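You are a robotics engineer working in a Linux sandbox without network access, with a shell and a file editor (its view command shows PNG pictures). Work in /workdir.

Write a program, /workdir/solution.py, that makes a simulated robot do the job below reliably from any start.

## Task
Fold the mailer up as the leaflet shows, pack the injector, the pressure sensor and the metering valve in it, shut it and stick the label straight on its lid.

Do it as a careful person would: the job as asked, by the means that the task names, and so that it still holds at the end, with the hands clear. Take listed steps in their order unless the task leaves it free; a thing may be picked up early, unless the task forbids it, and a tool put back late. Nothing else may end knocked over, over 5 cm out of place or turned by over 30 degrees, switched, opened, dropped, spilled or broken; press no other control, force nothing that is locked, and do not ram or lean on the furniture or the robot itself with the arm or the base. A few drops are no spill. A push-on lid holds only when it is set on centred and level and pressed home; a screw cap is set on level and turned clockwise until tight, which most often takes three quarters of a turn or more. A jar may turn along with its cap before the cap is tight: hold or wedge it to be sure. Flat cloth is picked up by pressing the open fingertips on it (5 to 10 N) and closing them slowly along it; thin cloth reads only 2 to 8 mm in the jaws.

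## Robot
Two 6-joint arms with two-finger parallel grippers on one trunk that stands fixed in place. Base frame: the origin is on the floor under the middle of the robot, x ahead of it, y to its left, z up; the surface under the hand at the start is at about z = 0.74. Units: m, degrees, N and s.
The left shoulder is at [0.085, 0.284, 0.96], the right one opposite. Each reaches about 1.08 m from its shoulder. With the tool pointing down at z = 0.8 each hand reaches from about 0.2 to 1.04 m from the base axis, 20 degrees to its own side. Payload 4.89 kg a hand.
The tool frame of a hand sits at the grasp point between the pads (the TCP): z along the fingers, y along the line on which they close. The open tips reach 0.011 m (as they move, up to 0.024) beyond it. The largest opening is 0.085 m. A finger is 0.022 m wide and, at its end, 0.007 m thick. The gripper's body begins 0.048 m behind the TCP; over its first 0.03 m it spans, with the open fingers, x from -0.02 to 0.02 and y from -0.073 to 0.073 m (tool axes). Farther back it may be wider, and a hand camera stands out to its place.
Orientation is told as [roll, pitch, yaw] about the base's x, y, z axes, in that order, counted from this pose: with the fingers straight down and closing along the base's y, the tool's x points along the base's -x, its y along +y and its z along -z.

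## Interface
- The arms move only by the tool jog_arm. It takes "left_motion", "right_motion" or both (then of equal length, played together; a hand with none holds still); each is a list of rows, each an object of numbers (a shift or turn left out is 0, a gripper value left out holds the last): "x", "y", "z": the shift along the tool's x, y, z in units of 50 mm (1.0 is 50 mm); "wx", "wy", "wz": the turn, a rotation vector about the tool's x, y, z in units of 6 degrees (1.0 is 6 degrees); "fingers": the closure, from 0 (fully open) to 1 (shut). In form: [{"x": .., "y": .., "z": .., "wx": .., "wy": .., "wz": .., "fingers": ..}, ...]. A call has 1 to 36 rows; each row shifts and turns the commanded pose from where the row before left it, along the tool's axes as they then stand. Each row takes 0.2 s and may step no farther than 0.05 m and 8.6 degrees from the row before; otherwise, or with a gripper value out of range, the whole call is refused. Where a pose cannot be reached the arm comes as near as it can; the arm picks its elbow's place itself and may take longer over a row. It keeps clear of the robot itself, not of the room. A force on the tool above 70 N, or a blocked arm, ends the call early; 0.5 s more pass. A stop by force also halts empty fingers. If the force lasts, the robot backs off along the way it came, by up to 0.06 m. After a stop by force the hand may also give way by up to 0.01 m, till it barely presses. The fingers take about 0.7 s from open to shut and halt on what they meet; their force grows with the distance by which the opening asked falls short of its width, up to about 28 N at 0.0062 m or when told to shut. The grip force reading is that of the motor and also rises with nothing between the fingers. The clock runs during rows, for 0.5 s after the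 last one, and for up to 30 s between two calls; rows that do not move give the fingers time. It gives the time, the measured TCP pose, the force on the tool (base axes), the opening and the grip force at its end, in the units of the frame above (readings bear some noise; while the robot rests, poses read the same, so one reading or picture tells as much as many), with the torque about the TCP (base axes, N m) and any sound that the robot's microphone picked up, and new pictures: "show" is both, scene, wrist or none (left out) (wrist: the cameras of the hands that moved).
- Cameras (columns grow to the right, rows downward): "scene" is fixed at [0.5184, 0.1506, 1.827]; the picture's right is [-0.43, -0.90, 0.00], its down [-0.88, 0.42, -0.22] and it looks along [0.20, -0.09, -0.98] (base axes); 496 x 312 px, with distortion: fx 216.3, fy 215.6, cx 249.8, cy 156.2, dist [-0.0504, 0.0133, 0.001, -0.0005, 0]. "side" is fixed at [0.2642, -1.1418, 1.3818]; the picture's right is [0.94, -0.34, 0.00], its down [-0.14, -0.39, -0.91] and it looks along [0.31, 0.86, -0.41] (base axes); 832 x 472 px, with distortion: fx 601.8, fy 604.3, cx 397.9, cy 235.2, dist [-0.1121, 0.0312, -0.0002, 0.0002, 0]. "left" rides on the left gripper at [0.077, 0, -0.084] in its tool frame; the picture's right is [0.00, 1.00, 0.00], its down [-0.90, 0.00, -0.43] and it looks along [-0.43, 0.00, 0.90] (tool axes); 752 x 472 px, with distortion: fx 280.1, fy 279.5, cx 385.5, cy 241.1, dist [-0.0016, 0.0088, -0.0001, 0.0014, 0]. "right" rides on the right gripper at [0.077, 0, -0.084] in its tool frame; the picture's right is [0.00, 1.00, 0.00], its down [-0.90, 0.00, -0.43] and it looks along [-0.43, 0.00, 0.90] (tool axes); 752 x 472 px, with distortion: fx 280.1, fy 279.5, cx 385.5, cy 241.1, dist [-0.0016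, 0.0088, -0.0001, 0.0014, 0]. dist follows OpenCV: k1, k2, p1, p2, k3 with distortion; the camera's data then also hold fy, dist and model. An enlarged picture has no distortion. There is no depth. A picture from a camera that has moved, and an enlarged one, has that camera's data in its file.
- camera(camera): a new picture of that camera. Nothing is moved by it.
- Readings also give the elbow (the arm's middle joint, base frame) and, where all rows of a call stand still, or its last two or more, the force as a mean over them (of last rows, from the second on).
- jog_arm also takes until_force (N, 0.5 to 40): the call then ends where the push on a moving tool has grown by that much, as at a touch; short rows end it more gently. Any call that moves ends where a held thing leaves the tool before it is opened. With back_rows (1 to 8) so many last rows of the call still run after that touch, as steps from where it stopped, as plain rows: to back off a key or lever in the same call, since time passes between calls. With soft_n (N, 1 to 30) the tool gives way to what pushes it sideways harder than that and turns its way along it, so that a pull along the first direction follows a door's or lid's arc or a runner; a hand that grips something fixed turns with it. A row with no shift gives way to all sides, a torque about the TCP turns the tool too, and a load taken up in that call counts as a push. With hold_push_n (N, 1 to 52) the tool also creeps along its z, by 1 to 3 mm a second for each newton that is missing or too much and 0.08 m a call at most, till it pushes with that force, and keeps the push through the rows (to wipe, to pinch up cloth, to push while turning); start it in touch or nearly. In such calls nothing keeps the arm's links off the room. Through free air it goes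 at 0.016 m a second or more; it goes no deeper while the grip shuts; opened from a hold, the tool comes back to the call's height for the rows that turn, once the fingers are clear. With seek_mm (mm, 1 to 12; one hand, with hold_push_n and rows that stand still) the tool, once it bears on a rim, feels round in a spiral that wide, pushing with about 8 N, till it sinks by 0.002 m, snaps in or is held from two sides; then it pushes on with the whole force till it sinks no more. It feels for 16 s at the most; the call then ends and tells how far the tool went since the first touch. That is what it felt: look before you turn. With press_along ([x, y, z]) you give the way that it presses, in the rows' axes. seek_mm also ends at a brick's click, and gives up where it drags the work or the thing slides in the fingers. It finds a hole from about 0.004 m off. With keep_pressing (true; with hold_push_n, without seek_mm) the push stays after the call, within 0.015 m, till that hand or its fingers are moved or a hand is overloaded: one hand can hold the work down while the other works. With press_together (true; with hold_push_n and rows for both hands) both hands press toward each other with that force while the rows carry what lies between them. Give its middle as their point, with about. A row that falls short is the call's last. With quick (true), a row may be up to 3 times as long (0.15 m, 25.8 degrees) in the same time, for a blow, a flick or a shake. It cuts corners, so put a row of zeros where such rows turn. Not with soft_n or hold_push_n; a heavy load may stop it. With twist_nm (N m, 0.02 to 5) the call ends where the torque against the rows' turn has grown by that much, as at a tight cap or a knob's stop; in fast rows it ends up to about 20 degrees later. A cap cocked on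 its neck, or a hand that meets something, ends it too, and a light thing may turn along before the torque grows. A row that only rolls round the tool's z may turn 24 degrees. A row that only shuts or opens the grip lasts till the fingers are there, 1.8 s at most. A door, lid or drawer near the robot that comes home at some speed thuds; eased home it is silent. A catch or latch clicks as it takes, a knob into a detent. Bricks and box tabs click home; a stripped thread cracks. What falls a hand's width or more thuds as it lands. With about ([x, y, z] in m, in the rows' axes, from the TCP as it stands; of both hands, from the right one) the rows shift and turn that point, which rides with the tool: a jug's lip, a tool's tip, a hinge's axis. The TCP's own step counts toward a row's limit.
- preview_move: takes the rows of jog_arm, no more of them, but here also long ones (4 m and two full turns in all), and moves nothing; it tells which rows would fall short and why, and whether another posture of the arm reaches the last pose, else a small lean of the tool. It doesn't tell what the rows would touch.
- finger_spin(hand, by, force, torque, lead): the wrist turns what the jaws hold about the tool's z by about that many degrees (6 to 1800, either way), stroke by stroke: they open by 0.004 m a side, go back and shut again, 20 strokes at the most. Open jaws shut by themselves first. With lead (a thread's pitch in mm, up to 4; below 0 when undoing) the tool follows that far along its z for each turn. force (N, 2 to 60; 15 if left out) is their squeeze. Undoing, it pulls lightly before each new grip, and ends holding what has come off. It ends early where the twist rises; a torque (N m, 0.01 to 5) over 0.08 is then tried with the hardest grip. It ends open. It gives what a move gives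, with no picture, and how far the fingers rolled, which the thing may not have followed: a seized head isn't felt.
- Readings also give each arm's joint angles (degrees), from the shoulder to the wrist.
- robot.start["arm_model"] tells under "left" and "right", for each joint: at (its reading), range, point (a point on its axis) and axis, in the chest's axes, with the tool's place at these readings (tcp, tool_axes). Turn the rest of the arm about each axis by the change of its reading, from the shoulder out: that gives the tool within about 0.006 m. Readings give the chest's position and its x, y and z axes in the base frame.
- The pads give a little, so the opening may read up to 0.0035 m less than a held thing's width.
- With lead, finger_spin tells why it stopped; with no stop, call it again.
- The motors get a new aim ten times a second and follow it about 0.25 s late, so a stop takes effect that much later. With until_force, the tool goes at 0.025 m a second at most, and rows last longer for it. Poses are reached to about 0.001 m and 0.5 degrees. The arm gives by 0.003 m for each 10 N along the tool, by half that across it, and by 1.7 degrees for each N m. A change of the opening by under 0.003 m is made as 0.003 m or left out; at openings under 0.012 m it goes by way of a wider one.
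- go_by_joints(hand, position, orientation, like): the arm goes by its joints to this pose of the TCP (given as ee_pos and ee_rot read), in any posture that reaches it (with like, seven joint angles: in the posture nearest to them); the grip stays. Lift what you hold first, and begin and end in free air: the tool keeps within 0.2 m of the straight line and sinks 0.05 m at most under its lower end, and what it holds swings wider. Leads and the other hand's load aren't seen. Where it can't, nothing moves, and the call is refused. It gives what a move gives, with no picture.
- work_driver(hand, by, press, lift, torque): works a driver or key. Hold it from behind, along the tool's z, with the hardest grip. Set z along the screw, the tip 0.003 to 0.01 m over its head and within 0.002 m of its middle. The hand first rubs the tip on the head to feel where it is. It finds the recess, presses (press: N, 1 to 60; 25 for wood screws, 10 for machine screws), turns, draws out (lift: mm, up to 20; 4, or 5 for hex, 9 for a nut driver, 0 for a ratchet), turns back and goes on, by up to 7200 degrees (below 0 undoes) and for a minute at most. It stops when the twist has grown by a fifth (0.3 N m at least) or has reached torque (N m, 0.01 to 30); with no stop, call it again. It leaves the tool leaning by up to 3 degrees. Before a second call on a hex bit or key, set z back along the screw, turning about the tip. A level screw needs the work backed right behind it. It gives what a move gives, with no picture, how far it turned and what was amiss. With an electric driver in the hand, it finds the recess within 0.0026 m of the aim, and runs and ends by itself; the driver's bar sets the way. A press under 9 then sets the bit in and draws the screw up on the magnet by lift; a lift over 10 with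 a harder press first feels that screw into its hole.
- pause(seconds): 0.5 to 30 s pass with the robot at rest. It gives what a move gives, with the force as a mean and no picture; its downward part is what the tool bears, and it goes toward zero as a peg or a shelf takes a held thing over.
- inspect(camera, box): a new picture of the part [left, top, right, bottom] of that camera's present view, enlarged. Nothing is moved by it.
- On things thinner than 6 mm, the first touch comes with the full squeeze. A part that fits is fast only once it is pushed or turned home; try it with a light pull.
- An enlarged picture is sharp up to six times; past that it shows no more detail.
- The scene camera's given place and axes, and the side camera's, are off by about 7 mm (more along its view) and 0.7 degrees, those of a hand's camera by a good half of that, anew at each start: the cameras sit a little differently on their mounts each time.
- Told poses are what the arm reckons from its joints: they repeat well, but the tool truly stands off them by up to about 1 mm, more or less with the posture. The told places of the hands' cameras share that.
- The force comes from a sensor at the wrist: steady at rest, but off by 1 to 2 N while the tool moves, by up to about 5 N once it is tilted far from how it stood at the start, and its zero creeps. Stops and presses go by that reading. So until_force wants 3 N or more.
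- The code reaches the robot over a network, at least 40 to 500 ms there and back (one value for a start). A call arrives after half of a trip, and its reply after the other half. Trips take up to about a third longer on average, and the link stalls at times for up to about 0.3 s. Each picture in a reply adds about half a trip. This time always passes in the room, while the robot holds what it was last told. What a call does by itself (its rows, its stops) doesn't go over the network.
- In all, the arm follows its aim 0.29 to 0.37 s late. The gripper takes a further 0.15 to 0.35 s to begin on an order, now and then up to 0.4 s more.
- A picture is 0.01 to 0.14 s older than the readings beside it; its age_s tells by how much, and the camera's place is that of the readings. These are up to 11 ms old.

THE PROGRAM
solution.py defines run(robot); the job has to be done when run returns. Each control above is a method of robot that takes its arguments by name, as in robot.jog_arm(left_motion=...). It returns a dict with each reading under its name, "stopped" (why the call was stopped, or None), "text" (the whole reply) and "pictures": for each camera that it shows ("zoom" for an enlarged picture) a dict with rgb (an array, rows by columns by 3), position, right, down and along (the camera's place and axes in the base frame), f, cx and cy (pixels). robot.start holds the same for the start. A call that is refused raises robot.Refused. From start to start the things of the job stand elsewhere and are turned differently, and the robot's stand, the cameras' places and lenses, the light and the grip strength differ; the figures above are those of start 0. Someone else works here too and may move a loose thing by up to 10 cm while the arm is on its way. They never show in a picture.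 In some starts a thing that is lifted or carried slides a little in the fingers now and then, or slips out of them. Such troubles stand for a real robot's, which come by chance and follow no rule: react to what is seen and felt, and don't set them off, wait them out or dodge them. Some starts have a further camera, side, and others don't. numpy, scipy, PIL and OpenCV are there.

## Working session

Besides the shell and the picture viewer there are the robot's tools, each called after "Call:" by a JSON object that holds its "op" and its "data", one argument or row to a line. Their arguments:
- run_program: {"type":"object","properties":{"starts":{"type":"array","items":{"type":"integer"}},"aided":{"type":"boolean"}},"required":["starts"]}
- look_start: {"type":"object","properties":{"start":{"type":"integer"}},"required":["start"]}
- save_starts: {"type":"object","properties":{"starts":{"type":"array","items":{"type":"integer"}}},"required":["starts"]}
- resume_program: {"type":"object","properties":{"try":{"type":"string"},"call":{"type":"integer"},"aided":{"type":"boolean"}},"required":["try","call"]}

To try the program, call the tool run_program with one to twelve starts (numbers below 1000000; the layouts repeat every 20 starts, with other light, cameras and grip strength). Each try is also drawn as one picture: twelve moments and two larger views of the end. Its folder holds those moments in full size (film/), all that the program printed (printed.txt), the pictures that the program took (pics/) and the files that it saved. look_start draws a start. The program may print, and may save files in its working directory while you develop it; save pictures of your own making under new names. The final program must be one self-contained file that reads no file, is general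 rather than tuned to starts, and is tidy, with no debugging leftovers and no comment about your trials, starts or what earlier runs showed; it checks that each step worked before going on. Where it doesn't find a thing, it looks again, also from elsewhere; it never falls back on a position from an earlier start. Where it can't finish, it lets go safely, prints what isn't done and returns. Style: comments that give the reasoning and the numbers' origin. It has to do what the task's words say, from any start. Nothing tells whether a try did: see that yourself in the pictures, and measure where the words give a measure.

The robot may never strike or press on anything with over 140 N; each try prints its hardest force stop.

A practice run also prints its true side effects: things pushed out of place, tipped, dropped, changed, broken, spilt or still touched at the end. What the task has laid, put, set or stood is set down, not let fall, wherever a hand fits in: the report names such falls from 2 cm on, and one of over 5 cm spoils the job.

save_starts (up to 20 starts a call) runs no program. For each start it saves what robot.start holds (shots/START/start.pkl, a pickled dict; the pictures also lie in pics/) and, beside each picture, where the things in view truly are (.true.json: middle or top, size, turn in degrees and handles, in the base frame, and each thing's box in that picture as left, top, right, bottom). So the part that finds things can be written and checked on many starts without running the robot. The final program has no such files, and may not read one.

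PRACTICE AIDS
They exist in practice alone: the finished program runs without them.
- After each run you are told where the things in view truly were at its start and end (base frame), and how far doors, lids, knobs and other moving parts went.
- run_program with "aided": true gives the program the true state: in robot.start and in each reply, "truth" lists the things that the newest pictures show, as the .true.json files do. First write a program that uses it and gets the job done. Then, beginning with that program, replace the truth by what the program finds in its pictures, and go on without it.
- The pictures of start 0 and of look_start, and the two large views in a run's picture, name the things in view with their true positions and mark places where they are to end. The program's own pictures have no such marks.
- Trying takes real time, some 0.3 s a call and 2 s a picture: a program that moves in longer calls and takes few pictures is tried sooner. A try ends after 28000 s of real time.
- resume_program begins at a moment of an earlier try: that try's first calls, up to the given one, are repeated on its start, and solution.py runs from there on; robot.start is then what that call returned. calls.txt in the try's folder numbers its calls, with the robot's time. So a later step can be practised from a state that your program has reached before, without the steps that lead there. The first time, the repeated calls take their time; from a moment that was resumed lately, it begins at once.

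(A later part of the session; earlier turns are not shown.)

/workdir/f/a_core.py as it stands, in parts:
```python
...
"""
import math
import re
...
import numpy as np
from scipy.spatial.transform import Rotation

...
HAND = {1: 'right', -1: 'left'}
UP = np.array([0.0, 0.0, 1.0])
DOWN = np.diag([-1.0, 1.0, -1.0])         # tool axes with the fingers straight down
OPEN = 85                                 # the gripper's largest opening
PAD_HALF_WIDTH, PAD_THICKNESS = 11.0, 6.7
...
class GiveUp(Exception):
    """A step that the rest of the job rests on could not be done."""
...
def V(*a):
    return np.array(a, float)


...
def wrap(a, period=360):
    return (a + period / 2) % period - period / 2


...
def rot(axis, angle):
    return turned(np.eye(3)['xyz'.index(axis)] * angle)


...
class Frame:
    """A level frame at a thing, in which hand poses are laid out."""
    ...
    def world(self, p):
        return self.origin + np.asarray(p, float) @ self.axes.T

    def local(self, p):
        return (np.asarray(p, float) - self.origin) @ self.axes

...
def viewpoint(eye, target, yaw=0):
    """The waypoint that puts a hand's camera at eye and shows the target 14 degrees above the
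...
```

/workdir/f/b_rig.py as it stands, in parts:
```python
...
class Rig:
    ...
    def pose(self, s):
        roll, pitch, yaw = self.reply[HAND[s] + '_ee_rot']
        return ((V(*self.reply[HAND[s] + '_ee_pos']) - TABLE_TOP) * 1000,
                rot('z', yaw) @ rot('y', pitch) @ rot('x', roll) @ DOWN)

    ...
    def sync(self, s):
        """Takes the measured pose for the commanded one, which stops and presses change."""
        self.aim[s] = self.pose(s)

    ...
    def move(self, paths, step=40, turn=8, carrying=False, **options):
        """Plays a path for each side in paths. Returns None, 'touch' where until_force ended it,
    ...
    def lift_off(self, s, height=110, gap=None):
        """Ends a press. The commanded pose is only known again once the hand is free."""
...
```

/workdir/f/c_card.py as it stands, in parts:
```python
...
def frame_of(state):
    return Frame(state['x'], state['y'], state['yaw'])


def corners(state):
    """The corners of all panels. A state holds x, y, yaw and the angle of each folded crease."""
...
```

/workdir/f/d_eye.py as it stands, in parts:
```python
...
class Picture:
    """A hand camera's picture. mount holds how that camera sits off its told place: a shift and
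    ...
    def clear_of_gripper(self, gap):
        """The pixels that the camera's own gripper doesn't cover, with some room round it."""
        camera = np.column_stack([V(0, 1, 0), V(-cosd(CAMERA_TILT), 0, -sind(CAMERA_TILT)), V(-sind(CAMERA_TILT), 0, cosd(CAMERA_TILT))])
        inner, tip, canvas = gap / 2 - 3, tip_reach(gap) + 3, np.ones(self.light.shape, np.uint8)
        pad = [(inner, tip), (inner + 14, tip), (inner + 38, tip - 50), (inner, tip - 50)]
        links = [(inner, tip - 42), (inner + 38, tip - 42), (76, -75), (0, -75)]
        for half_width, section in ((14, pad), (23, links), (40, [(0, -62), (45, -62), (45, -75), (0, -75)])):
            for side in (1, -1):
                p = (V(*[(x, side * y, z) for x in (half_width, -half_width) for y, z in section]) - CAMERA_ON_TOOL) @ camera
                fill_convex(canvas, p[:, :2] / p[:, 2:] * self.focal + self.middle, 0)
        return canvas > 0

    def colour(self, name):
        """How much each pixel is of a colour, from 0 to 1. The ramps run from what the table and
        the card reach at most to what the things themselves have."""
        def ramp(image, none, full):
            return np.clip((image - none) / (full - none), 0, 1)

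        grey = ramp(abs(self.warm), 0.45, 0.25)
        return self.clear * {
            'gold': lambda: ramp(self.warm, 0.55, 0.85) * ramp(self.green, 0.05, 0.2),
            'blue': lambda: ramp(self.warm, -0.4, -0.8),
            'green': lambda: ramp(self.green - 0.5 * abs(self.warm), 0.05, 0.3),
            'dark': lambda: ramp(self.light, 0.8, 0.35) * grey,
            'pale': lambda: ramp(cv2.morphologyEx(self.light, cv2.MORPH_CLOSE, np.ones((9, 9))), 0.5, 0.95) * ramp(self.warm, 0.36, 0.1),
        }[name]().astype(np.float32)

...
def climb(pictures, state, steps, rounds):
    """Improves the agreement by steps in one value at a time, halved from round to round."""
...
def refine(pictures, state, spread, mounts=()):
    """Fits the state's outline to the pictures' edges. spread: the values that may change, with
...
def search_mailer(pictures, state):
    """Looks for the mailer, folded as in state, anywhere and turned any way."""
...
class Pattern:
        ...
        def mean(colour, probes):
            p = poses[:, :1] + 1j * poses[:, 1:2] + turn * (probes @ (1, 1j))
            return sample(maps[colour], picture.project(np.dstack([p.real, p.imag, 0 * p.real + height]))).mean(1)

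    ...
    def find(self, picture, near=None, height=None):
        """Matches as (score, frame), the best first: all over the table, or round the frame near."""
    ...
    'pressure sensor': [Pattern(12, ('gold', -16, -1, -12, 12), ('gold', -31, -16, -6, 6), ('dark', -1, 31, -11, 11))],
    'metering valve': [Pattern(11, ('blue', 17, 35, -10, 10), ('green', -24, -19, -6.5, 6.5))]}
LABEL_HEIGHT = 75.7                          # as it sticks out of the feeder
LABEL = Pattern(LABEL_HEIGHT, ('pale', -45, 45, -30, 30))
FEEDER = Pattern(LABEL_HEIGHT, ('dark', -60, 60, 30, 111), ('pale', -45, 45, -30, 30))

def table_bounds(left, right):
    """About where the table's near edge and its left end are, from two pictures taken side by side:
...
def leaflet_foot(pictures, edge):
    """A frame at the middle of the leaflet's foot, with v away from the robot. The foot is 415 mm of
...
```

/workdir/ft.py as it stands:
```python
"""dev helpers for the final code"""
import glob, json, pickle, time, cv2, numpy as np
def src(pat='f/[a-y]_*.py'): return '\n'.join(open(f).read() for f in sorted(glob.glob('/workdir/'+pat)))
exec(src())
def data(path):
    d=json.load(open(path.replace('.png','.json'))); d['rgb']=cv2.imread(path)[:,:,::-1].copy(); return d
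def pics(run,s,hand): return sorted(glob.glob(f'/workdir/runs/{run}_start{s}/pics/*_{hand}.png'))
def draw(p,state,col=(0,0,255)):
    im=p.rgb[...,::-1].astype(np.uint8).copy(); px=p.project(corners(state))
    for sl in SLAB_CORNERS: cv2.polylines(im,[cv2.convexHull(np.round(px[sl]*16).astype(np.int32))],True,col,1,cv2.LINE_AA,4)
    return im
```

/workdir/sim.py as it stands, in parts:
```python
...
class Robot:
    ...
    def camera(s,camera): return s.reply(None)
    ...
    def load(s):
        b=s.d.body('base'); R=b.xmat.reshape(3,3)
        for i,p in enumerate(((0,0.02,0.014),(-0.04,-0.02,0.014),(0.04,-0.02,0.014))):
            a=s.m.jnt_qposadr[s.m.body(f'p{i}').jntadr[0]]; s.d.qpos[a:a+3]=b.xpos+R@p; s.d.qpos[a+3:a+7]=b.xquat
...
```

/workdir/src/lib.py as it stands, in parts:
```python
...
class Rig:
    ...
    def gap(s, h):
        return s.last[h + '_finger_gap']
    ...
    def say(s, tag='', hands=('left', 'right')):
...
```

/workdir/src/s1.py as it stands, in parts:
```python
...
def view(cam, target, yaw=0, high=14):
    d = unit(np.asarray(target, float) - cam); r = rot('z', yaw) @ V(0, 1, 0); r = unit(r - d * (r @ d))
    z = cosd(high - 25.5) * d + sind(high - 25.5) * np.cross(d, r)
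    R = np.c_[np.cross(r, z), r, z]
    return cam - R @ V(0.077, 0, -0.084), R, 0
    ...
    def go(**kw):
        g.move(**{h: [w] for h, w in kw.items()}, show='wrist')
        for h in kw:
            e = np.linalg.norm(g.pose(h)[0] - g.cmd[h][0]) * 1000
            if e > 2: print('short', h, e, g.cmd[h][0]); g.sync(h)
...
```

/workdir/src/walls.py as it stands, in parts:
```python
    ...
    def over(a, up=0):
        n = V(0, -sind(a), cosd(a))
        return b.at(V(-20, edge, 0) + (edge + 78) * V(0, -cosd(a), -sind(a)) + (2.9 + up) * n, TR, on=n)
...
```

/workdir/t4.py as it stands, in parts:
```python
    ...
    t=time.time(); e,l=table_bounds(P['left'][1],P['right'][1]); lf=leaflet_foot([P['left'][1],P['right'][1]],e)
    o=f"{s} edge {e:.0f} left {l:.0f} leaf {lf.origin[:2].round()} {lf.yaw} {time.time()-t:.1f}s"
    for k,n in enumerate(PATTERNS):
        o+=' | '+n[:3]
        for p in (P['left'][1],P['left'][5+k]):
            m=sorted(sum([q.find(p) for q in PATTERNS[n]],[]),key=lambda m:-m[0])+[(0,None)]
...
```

View /workdir/v/a.png

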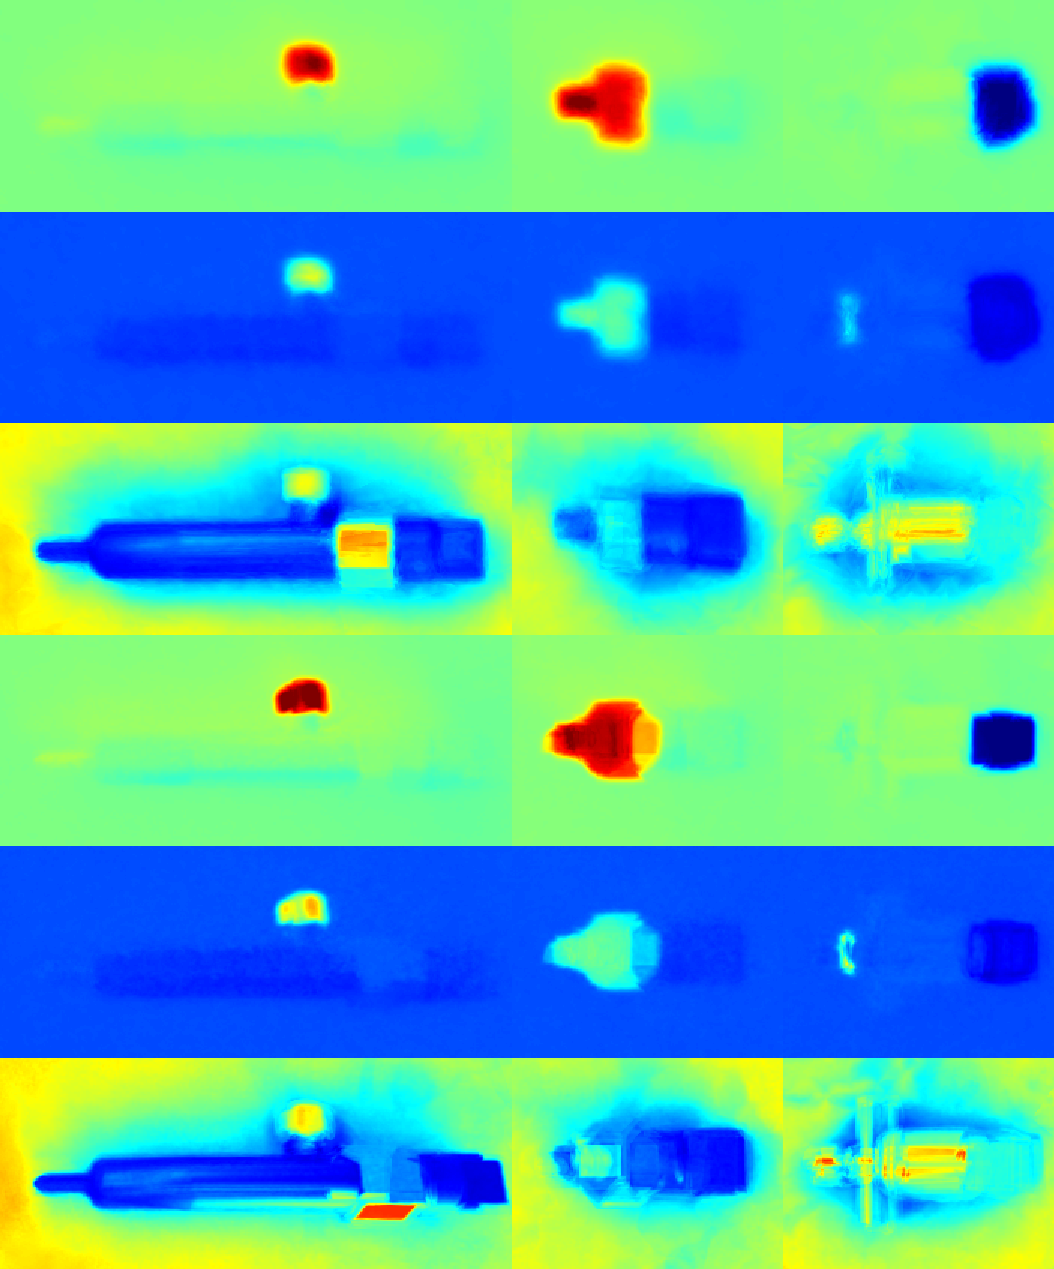

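```bash
cd /workdir && python3 - <<'EOF'
s=open('f/d_eye.py').read()
s=s.replace("""ramp(self.green - 0.5 * abs(self.warm), 0.05, 0.3),""","""ramp(cv2.dilate(self.green - 0.7 * abs(self.warm), np.ones((5, 5))), 0.06, 0.2),""")
s=s.replace("""            'dark': lambda: ramp(self.light, 0.8, 0.35) * grey,
""","""            'black': lambda: ramp(self.light, 0.68, 0.3) * grey,
            'slate': lambda: ramp(self.light, 0.8, 0.45) * grey,
""")
s=s.replace("('dark', -60, 60, 30, 111)","('slate', -60, 60, 30, 111)").replace("'dark'","'black'")
s=s.replace("('blue', 17, 35, -10, 10), ('green', -24, -19, -6.5, 6.5)","('blue', 17, 37, -10, 10), ('green', -29, -18, -9, 9)")
s=s.replace("('gold', -16, -1, -12, 12), ('gold', -31, -16, -6, 6), ('black', -1, 31, -11, 11)","('gold', -16, 0, -12, 12), ('gold', -30, -16, -6, 6), ('black', 0, 32, -11, 11)")
s=s.replace("(inner + 38, tip - 42), (76, -75), (0, -75)]","(inner + 32, tip - 42), (70, -75), (0, -75)]").replace("((14, pad), (23, links), (40,","((14, pad), (20, links), (38,").replace("(inner + 38, tip - 50)","(inner + 32, tip - 50)")
open('f/d_eye.py','w').write(s)
EOF
sed -i "s/for p in (P\['left'\]\[1\],P\['left'\]\[5+k\])/for p in (P['left'][4],P['left'][5+k])/" t4.py; python3 t4.py | cut -d'|' -f2-
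```

```text
 inj 0.85/0.63(1,2,0) 0.64/0.58(-2,-1,0) | pre 0.73/0.28(0,1,2) 0.73/0.29(3,-0,0) | met 0.59/0.00(-2,-2,5) 0.81/0.00(-3,0,0) | lab 0.33/0.32 0.38(351,59,40) 0.66/0.28 0.64(-0,-1,0) 0.9s
 inj 0.64/0.54(-2,1,-1) 0.83/0.62(-0,1,-1) | pre 0.69/0.29(-0,-0,0) 0.67/0.30(0,-1,-0) | met 0.81/0.00(1,-1,0) 0.76/0.00(2,-2,-0) | lab 0.63/0.27 0.67(-1,-1,-0) 0.71/0.36 0.74(-1,-0,-0) 1.0sTraceback (most recent call last):
  File "/workdir/t4.py", line 15, in <module>
    o+=f" {m[0][0]:.2f}/{m[1][0]:.2f}({err(m[0][1],T[n],n)})"
                         ~^^^
IndexError: list index out of range
```

```bash
cd /workdir && cat > f/e_job.py <<'EOF'

# ---------------------------------------------------------------- keeping track

POSE_SPREAD = {'x': 8, 'y': 8, 'yaw': 4}


class Job:
    """What is known about the table and the things on it, and the looks that keep it up to date."""

    def __init__(self, robot):
        self.robot, self.rig = robot, Rig(robot)
        self.mounts = {s: np.zeros(6) for s in HAND}
        self.mailer = {}        # x, y, yaw and the angles of its creases
        self.parts = {}         # name: (frame, the side that a port is on)
        self.holding = {}       # side: how that hand holds the mailer down
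        self.edge = self.left_end = self.leaflet = self.label = None

    @property
    def box(self):
        return frame_of(self.mailer)

    def angle(self, crease):
        return self.mailer.get(crease, 0.0)

    def picture(self, s):
        data = self.robot.camera(camera=HAND[s])['pictures'][HAND[s]]
        DEV.picture(self, s, data)  #dev
        return Picture(data, self.mounts[s], min(max(self.rig.gap(s), 0), OPEN))

    def pictures_from(self, waypoints):
        """Moves hands to their waypoints in free air and takes a picture with each."""
        self.rig.move({s: [waypoint] for s, waypoint in waypoints.items()})
        for s in waypoints:
            if np.linalg.norm(self.rig.pose(s)[0] - self.rig.aim[s][0]) > 1.5:
                self.rig.sync(s)
        return [self.picture(s) for s in waypoints]

    def lookout(self, s):
        """Where a hand waits: clear of every fold, with the mailer in view."""
        b = self.box
        return viewpoint(b.world((s * 200, -120, 310)), b.world((s * 10, 25, 20)), b.yaw + 90 + s * 20)

    def look(self, folded=None):
        """Sees with the free hands where the mailer is and how far its creases stand.
        folded: the creases that were worked on, with the angles at which they should rest."""
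        folded = folded or {}
        pictures = self.pictures_from({s: self.lookout(s) for s in HAND if s not in self.holding})
        self.mailer = track_mailer(pictures, self.mailer, folded)
        DEV.look(self, pictures, folded)  #dev

    def back_off(self):
        """Lets go and lifts both hands straight out of the work."""
        for s in HAND:
            for _ in range(2):
                try:
                    self.rig.lift_off(s, max(50, 200 - self.rig.pose(s)[0][2]))
                    break
                except Bump:
                    continue
        self.holding.clear()

    def insist(self, what, act, done, tries=3):
        """Repeats an action, which ends with a look, till the look shows its result."""
        for _ in range(tries):
            DEV.say(self, 'try ' + what)  #dev
            try:
                act()
            except Bump:
                self.back_off()
                self.look()
            if done():
                return
        raise GiveUp(what)


def track_mailer(pictures, state, folded):
    state = {**state, **folded}
    state, _ = climb(pictures, state, {'x': 12, 'y': 12, 'yaw': 4, **{crease: 24 for crease in folded}}, 3)
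    spread = {**POSE_SPREAD, **{crease: 6 for crease in PANELS if state.get(crease)}}
    return refine(pictures, state, spread)[0]


# ---------------------------------------------------------------- the survey

def find_blank(job):
    """Finds the flat blank and, on it, how the hand cameras really sit: its size is known, and
    views with the wrists turned both ways tell a camera's offset from the blank's place."""
    for x, y, z in ((440, 200, 480), (420, 260, 540), (520, 170, 520), (440, 200, 480)):
        wide = job.pictures_from({s: viewpoint(V(x, -s * y, z), V(x + 240, -s * (y - 50), 0)) for s in HAND})
        state, seen = search_mailer(wide, {})
        if seen < 500:    # cm^2; the blank has 960
            continue
        middle, pictures = frame_of(state).world((0, 50, 0)), list(wide)
        for back, out, up, yaw in ((-20, 240, 380, 65), (160, 130, 360, -45)):
            pictures += job.pictures_from({s: viewpoint(middle + V(-back, -s * out, up), middle, s * yaw) for s in HAND})
        for mount in job.mounts.values():
            mount[:] = 0
        state, _ = refine(pictures, state, POSE_SPREAD, list(job.mounts.values()))
        # All views agree on one place unless someone moved the blank meanwhile.
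        if all(refine([picture], state, {'x': 0.01})[1] > 50 for picture in pictures):
            job.mailer, _ = refine(pictures, state, POSE_SPREAD, list(job.mounts.values()))
            DEV.look(job, pictures, {}, False)  #dev
            return wide
    raise GiveUp('the blank was not found')


def feel_edge(job, about):
    """The table's near edge by touch, to the right of the blank. The pictures put it up to 35 mm
    too near, as they take the top's front face for table."""
    rig, y = job.rig, min(corners(job.mailer)[:, 1].min() - 40, -200)
    at = lambda x, z: Frame(x, y, 0).at((0, 0, z), DOWN)
    for x in about - V(25, 85):
        rig.go(1, at(x, 200), at(x, 12))
        if not rig.go(1, at(x, -12), step=4, until_force=5):
            touched = rig.go(1, at(x + 170, -12), step=2.5, until_force=4)
            front = rig.tip(1)[0]
            rig.go(1, at(front - 20, -12), at(front - 20, 200))
            if touched:
                return front + PAD_HALF_WIDTH
        rig.go(1, at(x, 200))
    raise GiveUp("the table's edge was not found")


def overhead(x, y, height):
    return viewpoint(V(x - 30, y, height), V(x, y, 0))


def parts_in(picture, names):
    """The named parts that a picture shows."""
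    found = {}
    for name in PATTERNS:
        matches = [(score, frame, port) for port, pattern in zip((1, -1), PATTERNS[name]) for score, frame in pattern.find(picture)]
        # The injector's yellow cap beside its black body looks a little like the sensor.
        taken = [frame.world((17, port * 21, 0)) for other, (frame, port) in found.items() if other == 'injector']
        for score, frame, port in sorted(matches, key=lambda match: -match[0]):
            if score > 0.5 and all(np.linalg.norm(frame.world((-8, 0, 0)) - cap) > 14 for cap in taken):
                found[name] = Frame(*frame.origin[:2], frame.yaw), port
                DEV.part(name, score, found[name])  #dev
                break
    return {name: found[name] for name in names if name in found}


def find_parts(job, names):
    """Looks over the left of the table, then farther round, till all the named parts are seen."""
    missing = set(names)
    for x, y, height in ((190, 300, 400), (100, 380, 330), (310, 280, 330), (120, 150, 360), (300, 100, 360), (200, -50, 420)):
        if missing:
            picture, = job.pictures_from({-1: overhead(job.edge + x, y, height)})
            found = parts_in(picture, missing)
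            job.parts.update(found)
            missing -= set(found)
    if missing:
        raise GiveUp(f'not found: {", ".join(sorted(missing))}')


def find_feeder(job):
    for x, y in ((250, -370), (160, -330), (360, -300), (330, -480), (160, -480), (250, -180)):
        picture, = job.pictures_from({1: viewpoint(V(job.edge + x - 130, y, 430), V(job.edge + x, y, 0))})
        matches = FEEDER.find(picture)
        if matches and matches[0][0] > 0.42:
            job.label = LABEL.find(picture, matches[0][1])[0][1]
            DEV.part('label', matches[0][0], (job.label, 1))  #dev
            return
    raise GiveUp('the label feeder was not found')


def survey(job):
    right, left = find_blank(job)
    about, job.left_end = table_bounds(left, right)
    job.leaflet = leaflet_foot([left, right], about)
    job.edge = about + 20
    find_parts(job, PATTERNS)
    job.edge = feel_edge(job, about)
    find_feeder(job)
    DEV.say(job, f'edge {about:.0f} {job.edge:.1f} left {job.left_end} leaflet {job.leaflet.origin.round()} {job.leaflet.yaw}')  #dev

EOF
cat > f/g_parts.py <<'EOF'

# ---------------------------------------------------------------- handling the parts

# name: (where along it to grip, near its centre of mass; its width there; the rectangle it covers)
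GRIPS = {'metering valve': (3, 22, (-35, 37, -21, 21)),
         'pressure sensor': (-2, 23, (-31, 32, -13, 13)),
         'injector': (-10, 19, (-75, 75, -12, 28))}
GRIP_HEIGHT = 5.5    # of the fingertips over what the part lies on: the pads then span its axis


def upright(yaw):
    return rot('z', yaw) @ DOWN


def spinning(start, end, yaw0, yaw1):
    """A level path between two TCP places with the wrist turning from one yaw to the other the
    way that the numbers go, which keeps it off the end of its range."""
    return [(start + (end - start) * k, upright(yaw0 + (yaw1 - yaw0) * k)) for k in (1 / 3, 2 / 3, 1)]


def pick_up(job, name, height):
    """Lifts a part with the left hand. Returns the wrist's yaw, or None if the part didn't come."""
    rig, (along_part, width, _) = job.rig, GRIPS[name]
    wide = width + 22
    for _ in range(4):
        part = job.parts[name][0]
        yaw = wrap(part.yaw, 180)
        at = lambda z, gap: part.at((along_part, 0, z), upright(yaw - part.yaw), gap)
        rig.sync(-1)
        here, axes = rig.aim[-1]
        above = at(80, wide)[0]
        above[2] = max(here[2] / 2, 150)
        rig.go(-1, *spinning(here, above, math.degrees(math.atan2(-axes[0, 1], axes[1, 1])), yaw))
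        # A last look from close by, as it may have been moved since it was seen.
        seen = parts_in(job.pictures_from({-1: at(80, 60)})[0], [name])
        if not seen:
            rig.go(-1, (above,))
            find_parts(job, [name])
            continue
        job.parts.update(seen)
        part, was = seen[name][0], part
        if np.linalg.norm(part.origin - was.origin) < 12 and abs(wrap(part.yaw - was.yaw)) < 15:
            yaw += wrap(part.yaw - was.yaw)
            break
    else:
        return None
    rig.go(-1, at(38, wide))
    if not rig.go(-1, at(GRIP_HEIGHT + 1, wide), step=5, until_force=6):
        rig.go(-1, (*at(GRIP_HEIGHT, width)[:2], 0), (), (), (), step=4)
        if 12 < rig.gap(-1) < 32 and not rig.go(-1, at(height, width)[:2], (), step=25, carrying=True) and rig.gap(-1) > 12:
            return yaw
    let_fall_clear(job, name)
    return None


def let_fall_clear(job, name):
    """After a miss or a slip: opens, rises and finds the part again."""
    DEV.say(job, f'SLIP or miss {name}')  #dev
    job.rig.go(-1, (None, None, 50), (), (job.rig.aim[-1][0] + 120 * UP,))
    find_parts(job, [name])


def set_down(job, name, path, seat, out):
    """Carries the held part along a path, lowers it toward seat till it rests, lets go and draws
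    back to out. Returns whether it was still in the fingers when it got there."""
    rig = job.rig
    lost = rig.go(-1, *path, carrying=True) or rig.go(-1, seat, step=3, until_force=3.5, carrying=True) == 'lost'
    if lost or rig.gap(-1) < 12:
        let_fall_clear(job, name)
        return False
    rig.go(-1, (None, None, GRIPS[name][1] + 6), ())
    rig.go(-1, out, step=15)
    rig.sync(-1)
    return True


def move_part(job, name, to):
    """Sets a part down at another place on the table, carried just over the others."""
    yaw = pick_up(job, name, 40)
    if yaw is None:
        return
    part, port = job.parts[name]
    along_part, width, _ = GRIPS[name]
    last = yaw + wrap(to.yaw - part.yaw)
    at = lambda z: to.at((along_part, 0, z), upright(last - to.yaw), width)[:2]
    if set_down(job, name, spinning(job.rig.aim[-1][0], at(40)[0], yaw, last) + [at(14)], at(-2), at(90)):
        job.parts[name] = to, port

EOF
cat > f/h_place.py <<'EOF'

# ---------------------------------------------------------------- bringing the blank to the edge
# A finger can't get under card that lies flat, so the blank is folded where its front wall and the
# front corners of its end flaps overhang the table's edge.

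OVERHANG = 15    # from the table's edge to the middle of the base
# Rectangles (u0, u1, v0, v1) about that place which the folding hands and the card sweep:
# lower than a part is high, and lower than the feeder is.
LOW_SWEEP = [(-275, 275, -100, 235), (-140, 140, 235, 310)]
HIGH_SWEEP = [(0, 305, -100, 128), (0, 240, 128, 158), (0, 337, 30, 90), (0, 140, 158, 310)]
FEEDER_OUTLINE = [(-60, 60, -7, 111), (-45, 45, -30, 0)]
LEAFLET_OUTLINE = [(-210, 210, 0, 200)]
# Where a finger may drag the blank. On small panels the table's friction acts close under it.
DRAG_POINTS = [(s * u, v, 0) for s in HAND for u, v in ((185, 25), (122, -70), (122, 70), (112, 155))]


def cloud(frame, rectangles, step=6):
    """Points (x, y) all over rectangles in a frame."""
    points = [(u, v, 0) for u0, u1, v0, v1 in rectangles
              for u in np.linspace(u0, u1, int((u1 - u0) / step) + 2) for v in np.linspace(v0, v1, int((v1 - v0) / step) + 2)]
    return frame.world(points)[:, :2]


def part_cloud(name, frame, port):
    u0, u1, v0, v1 = GRIPS[name][2]
    return cloud(frame, [(u0, u1, *sorted((port * v0, port * v1)))], 8)


def blank_points():
    """Points all over the flat blank and along its rim."""
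    points = []
    for _, _, _, outline in PANELS.values():
        ring = V(*outline, outline[0])
        points += [np.linspace(a, b, int(np.linalg.norm(b - a) / 14) + 2)[:-1] for a, b in zip(ring, ring[1:])]
        points += [[p for p in np.mgrid[-210:211:30, -90:241:30].reshape(2, -1).T
                    if cv2.pointPolygonTest(ring.astype(np.float32), tuple(map(float, p)), False) > 0] or ring[:1]]
    return np.pad(np.vstack(points), ((0, 0), (0, 1)))


def plan_route(job, goal, fixed):
    """Frames that take the blank to goal, and the points that it passes over. It goes straight, or
    by way of a place with room to turn; whichever is shortest, keeps off the feeder and the
    leaflet, and has the fewest parts in its way."""
    start, points, pivot = job.box, blank_points(), V(0, 50, 0)    # it is most compact about that point
    parts = [KDTree(part_cloud(name, *part)) for name, part in job.parts.items()]
    needed = min(15, fixed.query(start.world(points)[:, :2])[0].min() - 3)
    first, last, swing = start.world(pivot)[:2], goal.world(pivot)[:2], wrap(goal.yaw - start.yaw)
    plans = [[(*first, 0), (*last, swing)]]
    for x, y in itertools.product((25, 60, 95), (0, 40, 80, 120)):
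        spot = last + (x, y)
        for turn in [swing] + [swing - math.copysign(360, swing)] * (abs(swing) > 110):
            plans += [[(*first, 0), (*spot, 0), (*spot, turn), (*last, turn)], [(*first, 0), (*spot, turn), (*last, turn)]]
    best = None
    for plan in np.array(plans, object):
        plan, poses = V(*plan), []
        for a, b in zip(plan, plan[1:]):
            poses += list(np.linspace(a, b, int(max(np.linalg.norm((b - a)[:2]) / 10, abs(b - a)[2] / 3.5)) + 2)[1:])
        route = [Frame(*((x, y) - (rot('z', start.yaw + turn) @ pivot)[:2]), start.yaw + turn) for x, y, turn in poses]
        swept = np.vstack([frame.world(points)[:, :2] for frame in route])
        room = min(fixed.query(swept, distance_upper_bound=20)[0].min(), 20)
        cost = len(route) + 100 * max(needed - room, 0) + 200 * (drag_stroke(job, route, fixed)[0] == 0)
        cost += 25 * sum(part.query(swept, distance_upper_bound=12)[0].min() < 12 for part in parts)
        if best is None or cost < best[0]:
            best = cost, route, swept
    return best[1:]


def drag_stroke(job, route, fixed):
    """How many frames of a route two fingers can follow without a new hold, and their two points.
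    They have to stay over the table, off the feeder and the leaflet, and the hands side by side."""
    tracks = np.array([frame.world(DRAG_POINTS)[:, :2] for frame in [job.box] + route])
    free = (tracks[..., 0] > job.edge + 22) & (fixed.query(tracks)[0] > 50)
    strokes = []
    for left, right in itertools.permutations(range(len(DRAG_POINTS)), 2):
        apart = tracks[:, left, 1] - tracks[:, right, 1]
        count = int(np.cumprod(free[:, left] & free[:, right] & (apart > 215)).sum())
        strokes.append((max(count - 1, 0), apart[:max(count, 1)].mean(), {-1: DRAG_POINTS[left], 1: DRAG_POINTS[right]}))
    count, _, points = max(strokes, key=lambda stroke: stroke[:2])
    return count, points


def drag(job, route, points):
    """Two shut fingers press 6 mm into their give, about 14 N each; they grip the card better than
    the card does the table."""
    rig, start = job.rig, job.box
    at = lambda frame, s, z: frame.at(V(*points[s]) + z * UP, upright(-frame.yaw))
    rig.move({s: [at(start, s, 130), at(start, s, 8)] for s in HAND})
    rig.move({s: [at(start, s, -3)] for s in HAND}, step=4)
    rig.move({s: [at(frame, s, -3) for frame in route] + [()] for s in HAND}, step=12)
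    rig.move({s: [at(route[-1], s, 10), at(route[-1], s, 130)] for s in HAND})
    job.mailer.update(x=route[-1].origin[0], y=route[-1].origin[1], yaw=wrap(route[-1].yaw))


def free_spot(job, name, busy, fixed):
    """The nearest place for a part that is clear of the work, with room for the fingers round it."""
    part, port = job.parts[name]
    others = KDTree(np.vstack([part_cloud(other, *place) for other, place in job.parts.items() if other != name]))
    spots = []
    for yaw in part.yaw + V(0, -wrap(part.yaw, 180), -wrap(part.yaw - 90, 180)):
        shape = part_cloud(name, Frame(0, 0, yaw), port)
        places = np.mgrid[job.edge:min(job.edge + 450, 960):15, 100:job.left_end:15].reshape(2, -1).T
        points = places[:, None] + shape
        room = np.min([busy.query(points)[0] - 20, fixed.query(points)[0] - 50, others.query(points)[0] - 35,
                       points[..., 0] - job.edge - 40, job.left_end - 25 - points[..., 1]], (0, 2))
        cost = np.linalg.norm(places - part.origin[:2], axis=1) + abs(yaw - part.yaw) - 30 * np.minimum(room, 0)
        spots.append((cost.min(), Frame(*places[np.argmin(cost)], yaw)))
    return min(spots, key=lambda spot: spot[0])[1]


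def bring_to_edge(job):
    """Moves the parts that are in the way aside and drags the blank to where it is folded: as far
    right as the feeder allows, so that few parts have to be moved."""
    feeder = cloud(job.label, FEEDER_OUTLINE)
    fixed = KDTree(np.vstack([feeder, cloud(job.leaflet, LEAFLET_OUTLINE)]))
    for y in range(-50, 151, 10):
        goal = Frame(job.edge + OVERHANG, y, -90)
        if KDTree(feeder).query(cloud(goal, HIGH_SWEEP))[0].min() > 18:
            break
    for _ in range(16):
        route, swept = plan_route(job, goal, fixed)
        busy = KDTree(np.vstack([swept, cloud(goal, LOW_SWEEP, 8)]))
        in_the_way = [name for name, part in job.parts.items() if busy.query(part_cloud(name, *part))[0].min() < 12]
        off = goal.local(job.box.origin)
        DEV.say(job, f'goal {goal.origin.round()} off {off.round()} route {len(route)} way {in_the_way}')  #dev
        try:
            if in_the_way:
                name = max(in_the_way, key=lambda name: job.parts[name][0].origin[1])
                move_part(job, name, free_spot(job, name, busy, fixed))
                if len(in_the_way) > 1:
                    continue
                find_parts(job, PATTERNS)
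            elif abs(off[0]) < 10 and abs(off[1]) < 4.5 and abs(wrap(job.box.yaw - goal.yaw)) < 2.5:
                return
            else:
                count, points = drag_stroke(job, route, fixed)
                DEV.say(job, f'stroke {count} {points}')  #dev
                drag(job, route[:max(count, 1)], points)
        except Bump:
            job.back_off()
        middle = job.box.world((0, 50, 0))
        pictures = job.pictures_from({s: viewpoint(middle + V(-150, -s * 170, 340), middle, s * 20) for s in HAND})
        job.mailer = track_mailer(pictures, job.mailer, {})
        DEV.look(job, pictures, {}, False)  #dev
    raise GiveUp("the blank could not be brought to the table's edge")

EOF
sed -i 's/^import math$/import itertools\nimport math/; s/^from scipy.spatial.transform import Rotation/from scipy.spatial import KDTree\nfrom scipy.spatial.transform import Rotation/' f/a_core.py
sed -i 's/for plan in np.array(plans, object):/for plan in plans:/' f/h_place.py
cat > t6.py <<'EOF'
import ft
from ft import *
class D:
    def __getattr__(s,k): return lambda *a,**kw:None
ft.DEV=D(); ims=[]
LEAF={0:(984,-123,-90),1:(914,-4,-78),2:(973,95,-88),3:(944,-27,-92),4:(982,-43,-94),5:(942,-30,-86),6:(1001,73,-82),7:(942,150,-96),8:(931,18,-104),9:(984,72,-90),
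 10:(955,50,-90),11:(985,95,-80),12:(975,-25,-90),13:(1015,-195,-93),14:(1055,-35,-90),15:(955,-135,-86),16:(1045,-15,-83),17:(975,35,-84),18:(1025,-15,-90),19:(1005,40,-90)}
EDGE={6:600,13:550,14:600,15:550,16:600,11:550,18:600,19:600,10:550,17:550}; LE={5:472,7:672,13:420,14:472,15:440,19:472,10:620,11:620,12:620,16:530}
for s in range(20):
    T={}
    for f in glob.glob(f'shots/{s}/pics/*.true.json'):
        for t in json.load(open(f))['things']: T[t['name']]=t
    F=lambda n:Frame(T[n]['centre'][0]*1000,T[n]['centre'][1]*1000,T[n]['yaw'])
    class J: 
        box=property(lambda s:frame_of(s.mailer))
    j=J(); m=F('mailer'); j.mailer=dict(x=m.origin[0],y=m.origin[1],yaw=m.yaw); j.edge=EDGE.get(s,500); j.left_end=LE.get(s,570); j.leaflet=Frame(*LEAF[s]); j.label=F('label'); j.parts={n:(F(n),1) for n in GRIPS}; j.rig=None
    im=np.full((325,450,3),255,np.uint8); px=lambda p:np.round(np.c_[225-p[:,1]/3,325-(p[:,0]-300)/2.8]).astype(int); log=[]
    def dots(p,c):
        for q in px(p): cv2.circle(im,tuple(q),1,c,-1)
    def outl(st,c):
        P=corners(st)
        for sl in SLAB_CORNERS: cv2.polylines(im,[cv2.convexHull(px(P[sl]))],True,c,1)
    dots(cloud(j.label,FEEDER_OUTLINE),(80,0,0)); dots(cloud(j.leaflet,LEAFLET_OUTLINE),(180,180,180)); outl(j.mailer,(0,0,255))
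    for n in j.parts: dots(part_cloud(n,*j.parts[n]),(200,200,255))
    def mv(job,n,to): job.parts[n]=(to,1); log.append(n[:3])
    def dr(job,route,pts):
        job.mailer.update(x=route[-1].origin[0],y=route[-1].origin[1],yaw=wrap(route[-1].yaw)); log.append(f'drag{len(route)}'); outl(job.mailer,(0,160,0))
    ft.move_part=mv; ft.drag=dr; ft.find_parts=lambda *a:None; ft.track_mailer=lambda p,s,f:s; j.pictures_from=lambda w:None
    t=time.time()
    try: bring_to_edge(j)
    except GiveUp: log.append('FAIL')
    outl(j.mailer,(0,0,0))
    for n in j.parts: dots(part_cloud(n,*j.parts[n]),(0,0,0))
    cv2.polylines(im,[px(V((j.edge,-600),(j.edge,j.left_end),(1200,j.left_end)))],False,(255,0,0)); cv2.putText(im,str(s),(3,18),0,0.6,(0,0,0),2)
    print(s,round(j.mailer['y']),log,f'{time.time()-t:.1f}s'); ims.append(im[:,:])
cv2.imwrite('v/a.png',cv2.resize(np.vstack([np.hstack(ims[i:i+4]) for i in range(0,20,4)]),None,fx=0.85,fy=0.85,interpolation=cv2.INTER_AREA))
EOF
python3 t6.py
```

```text
Traceback (most recent call last):
  File "/workdir/t6.py", line 30, in <module>
    try: bring_to_edge(j)
         ~~~~~~~~~~~~~^^^
  File "<string>", line 985, in bring_to_edge
  File "<string>", line 916, in plan_route
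TypeError: can't multiply sequence by non-int of type 'numpy.bool'
```

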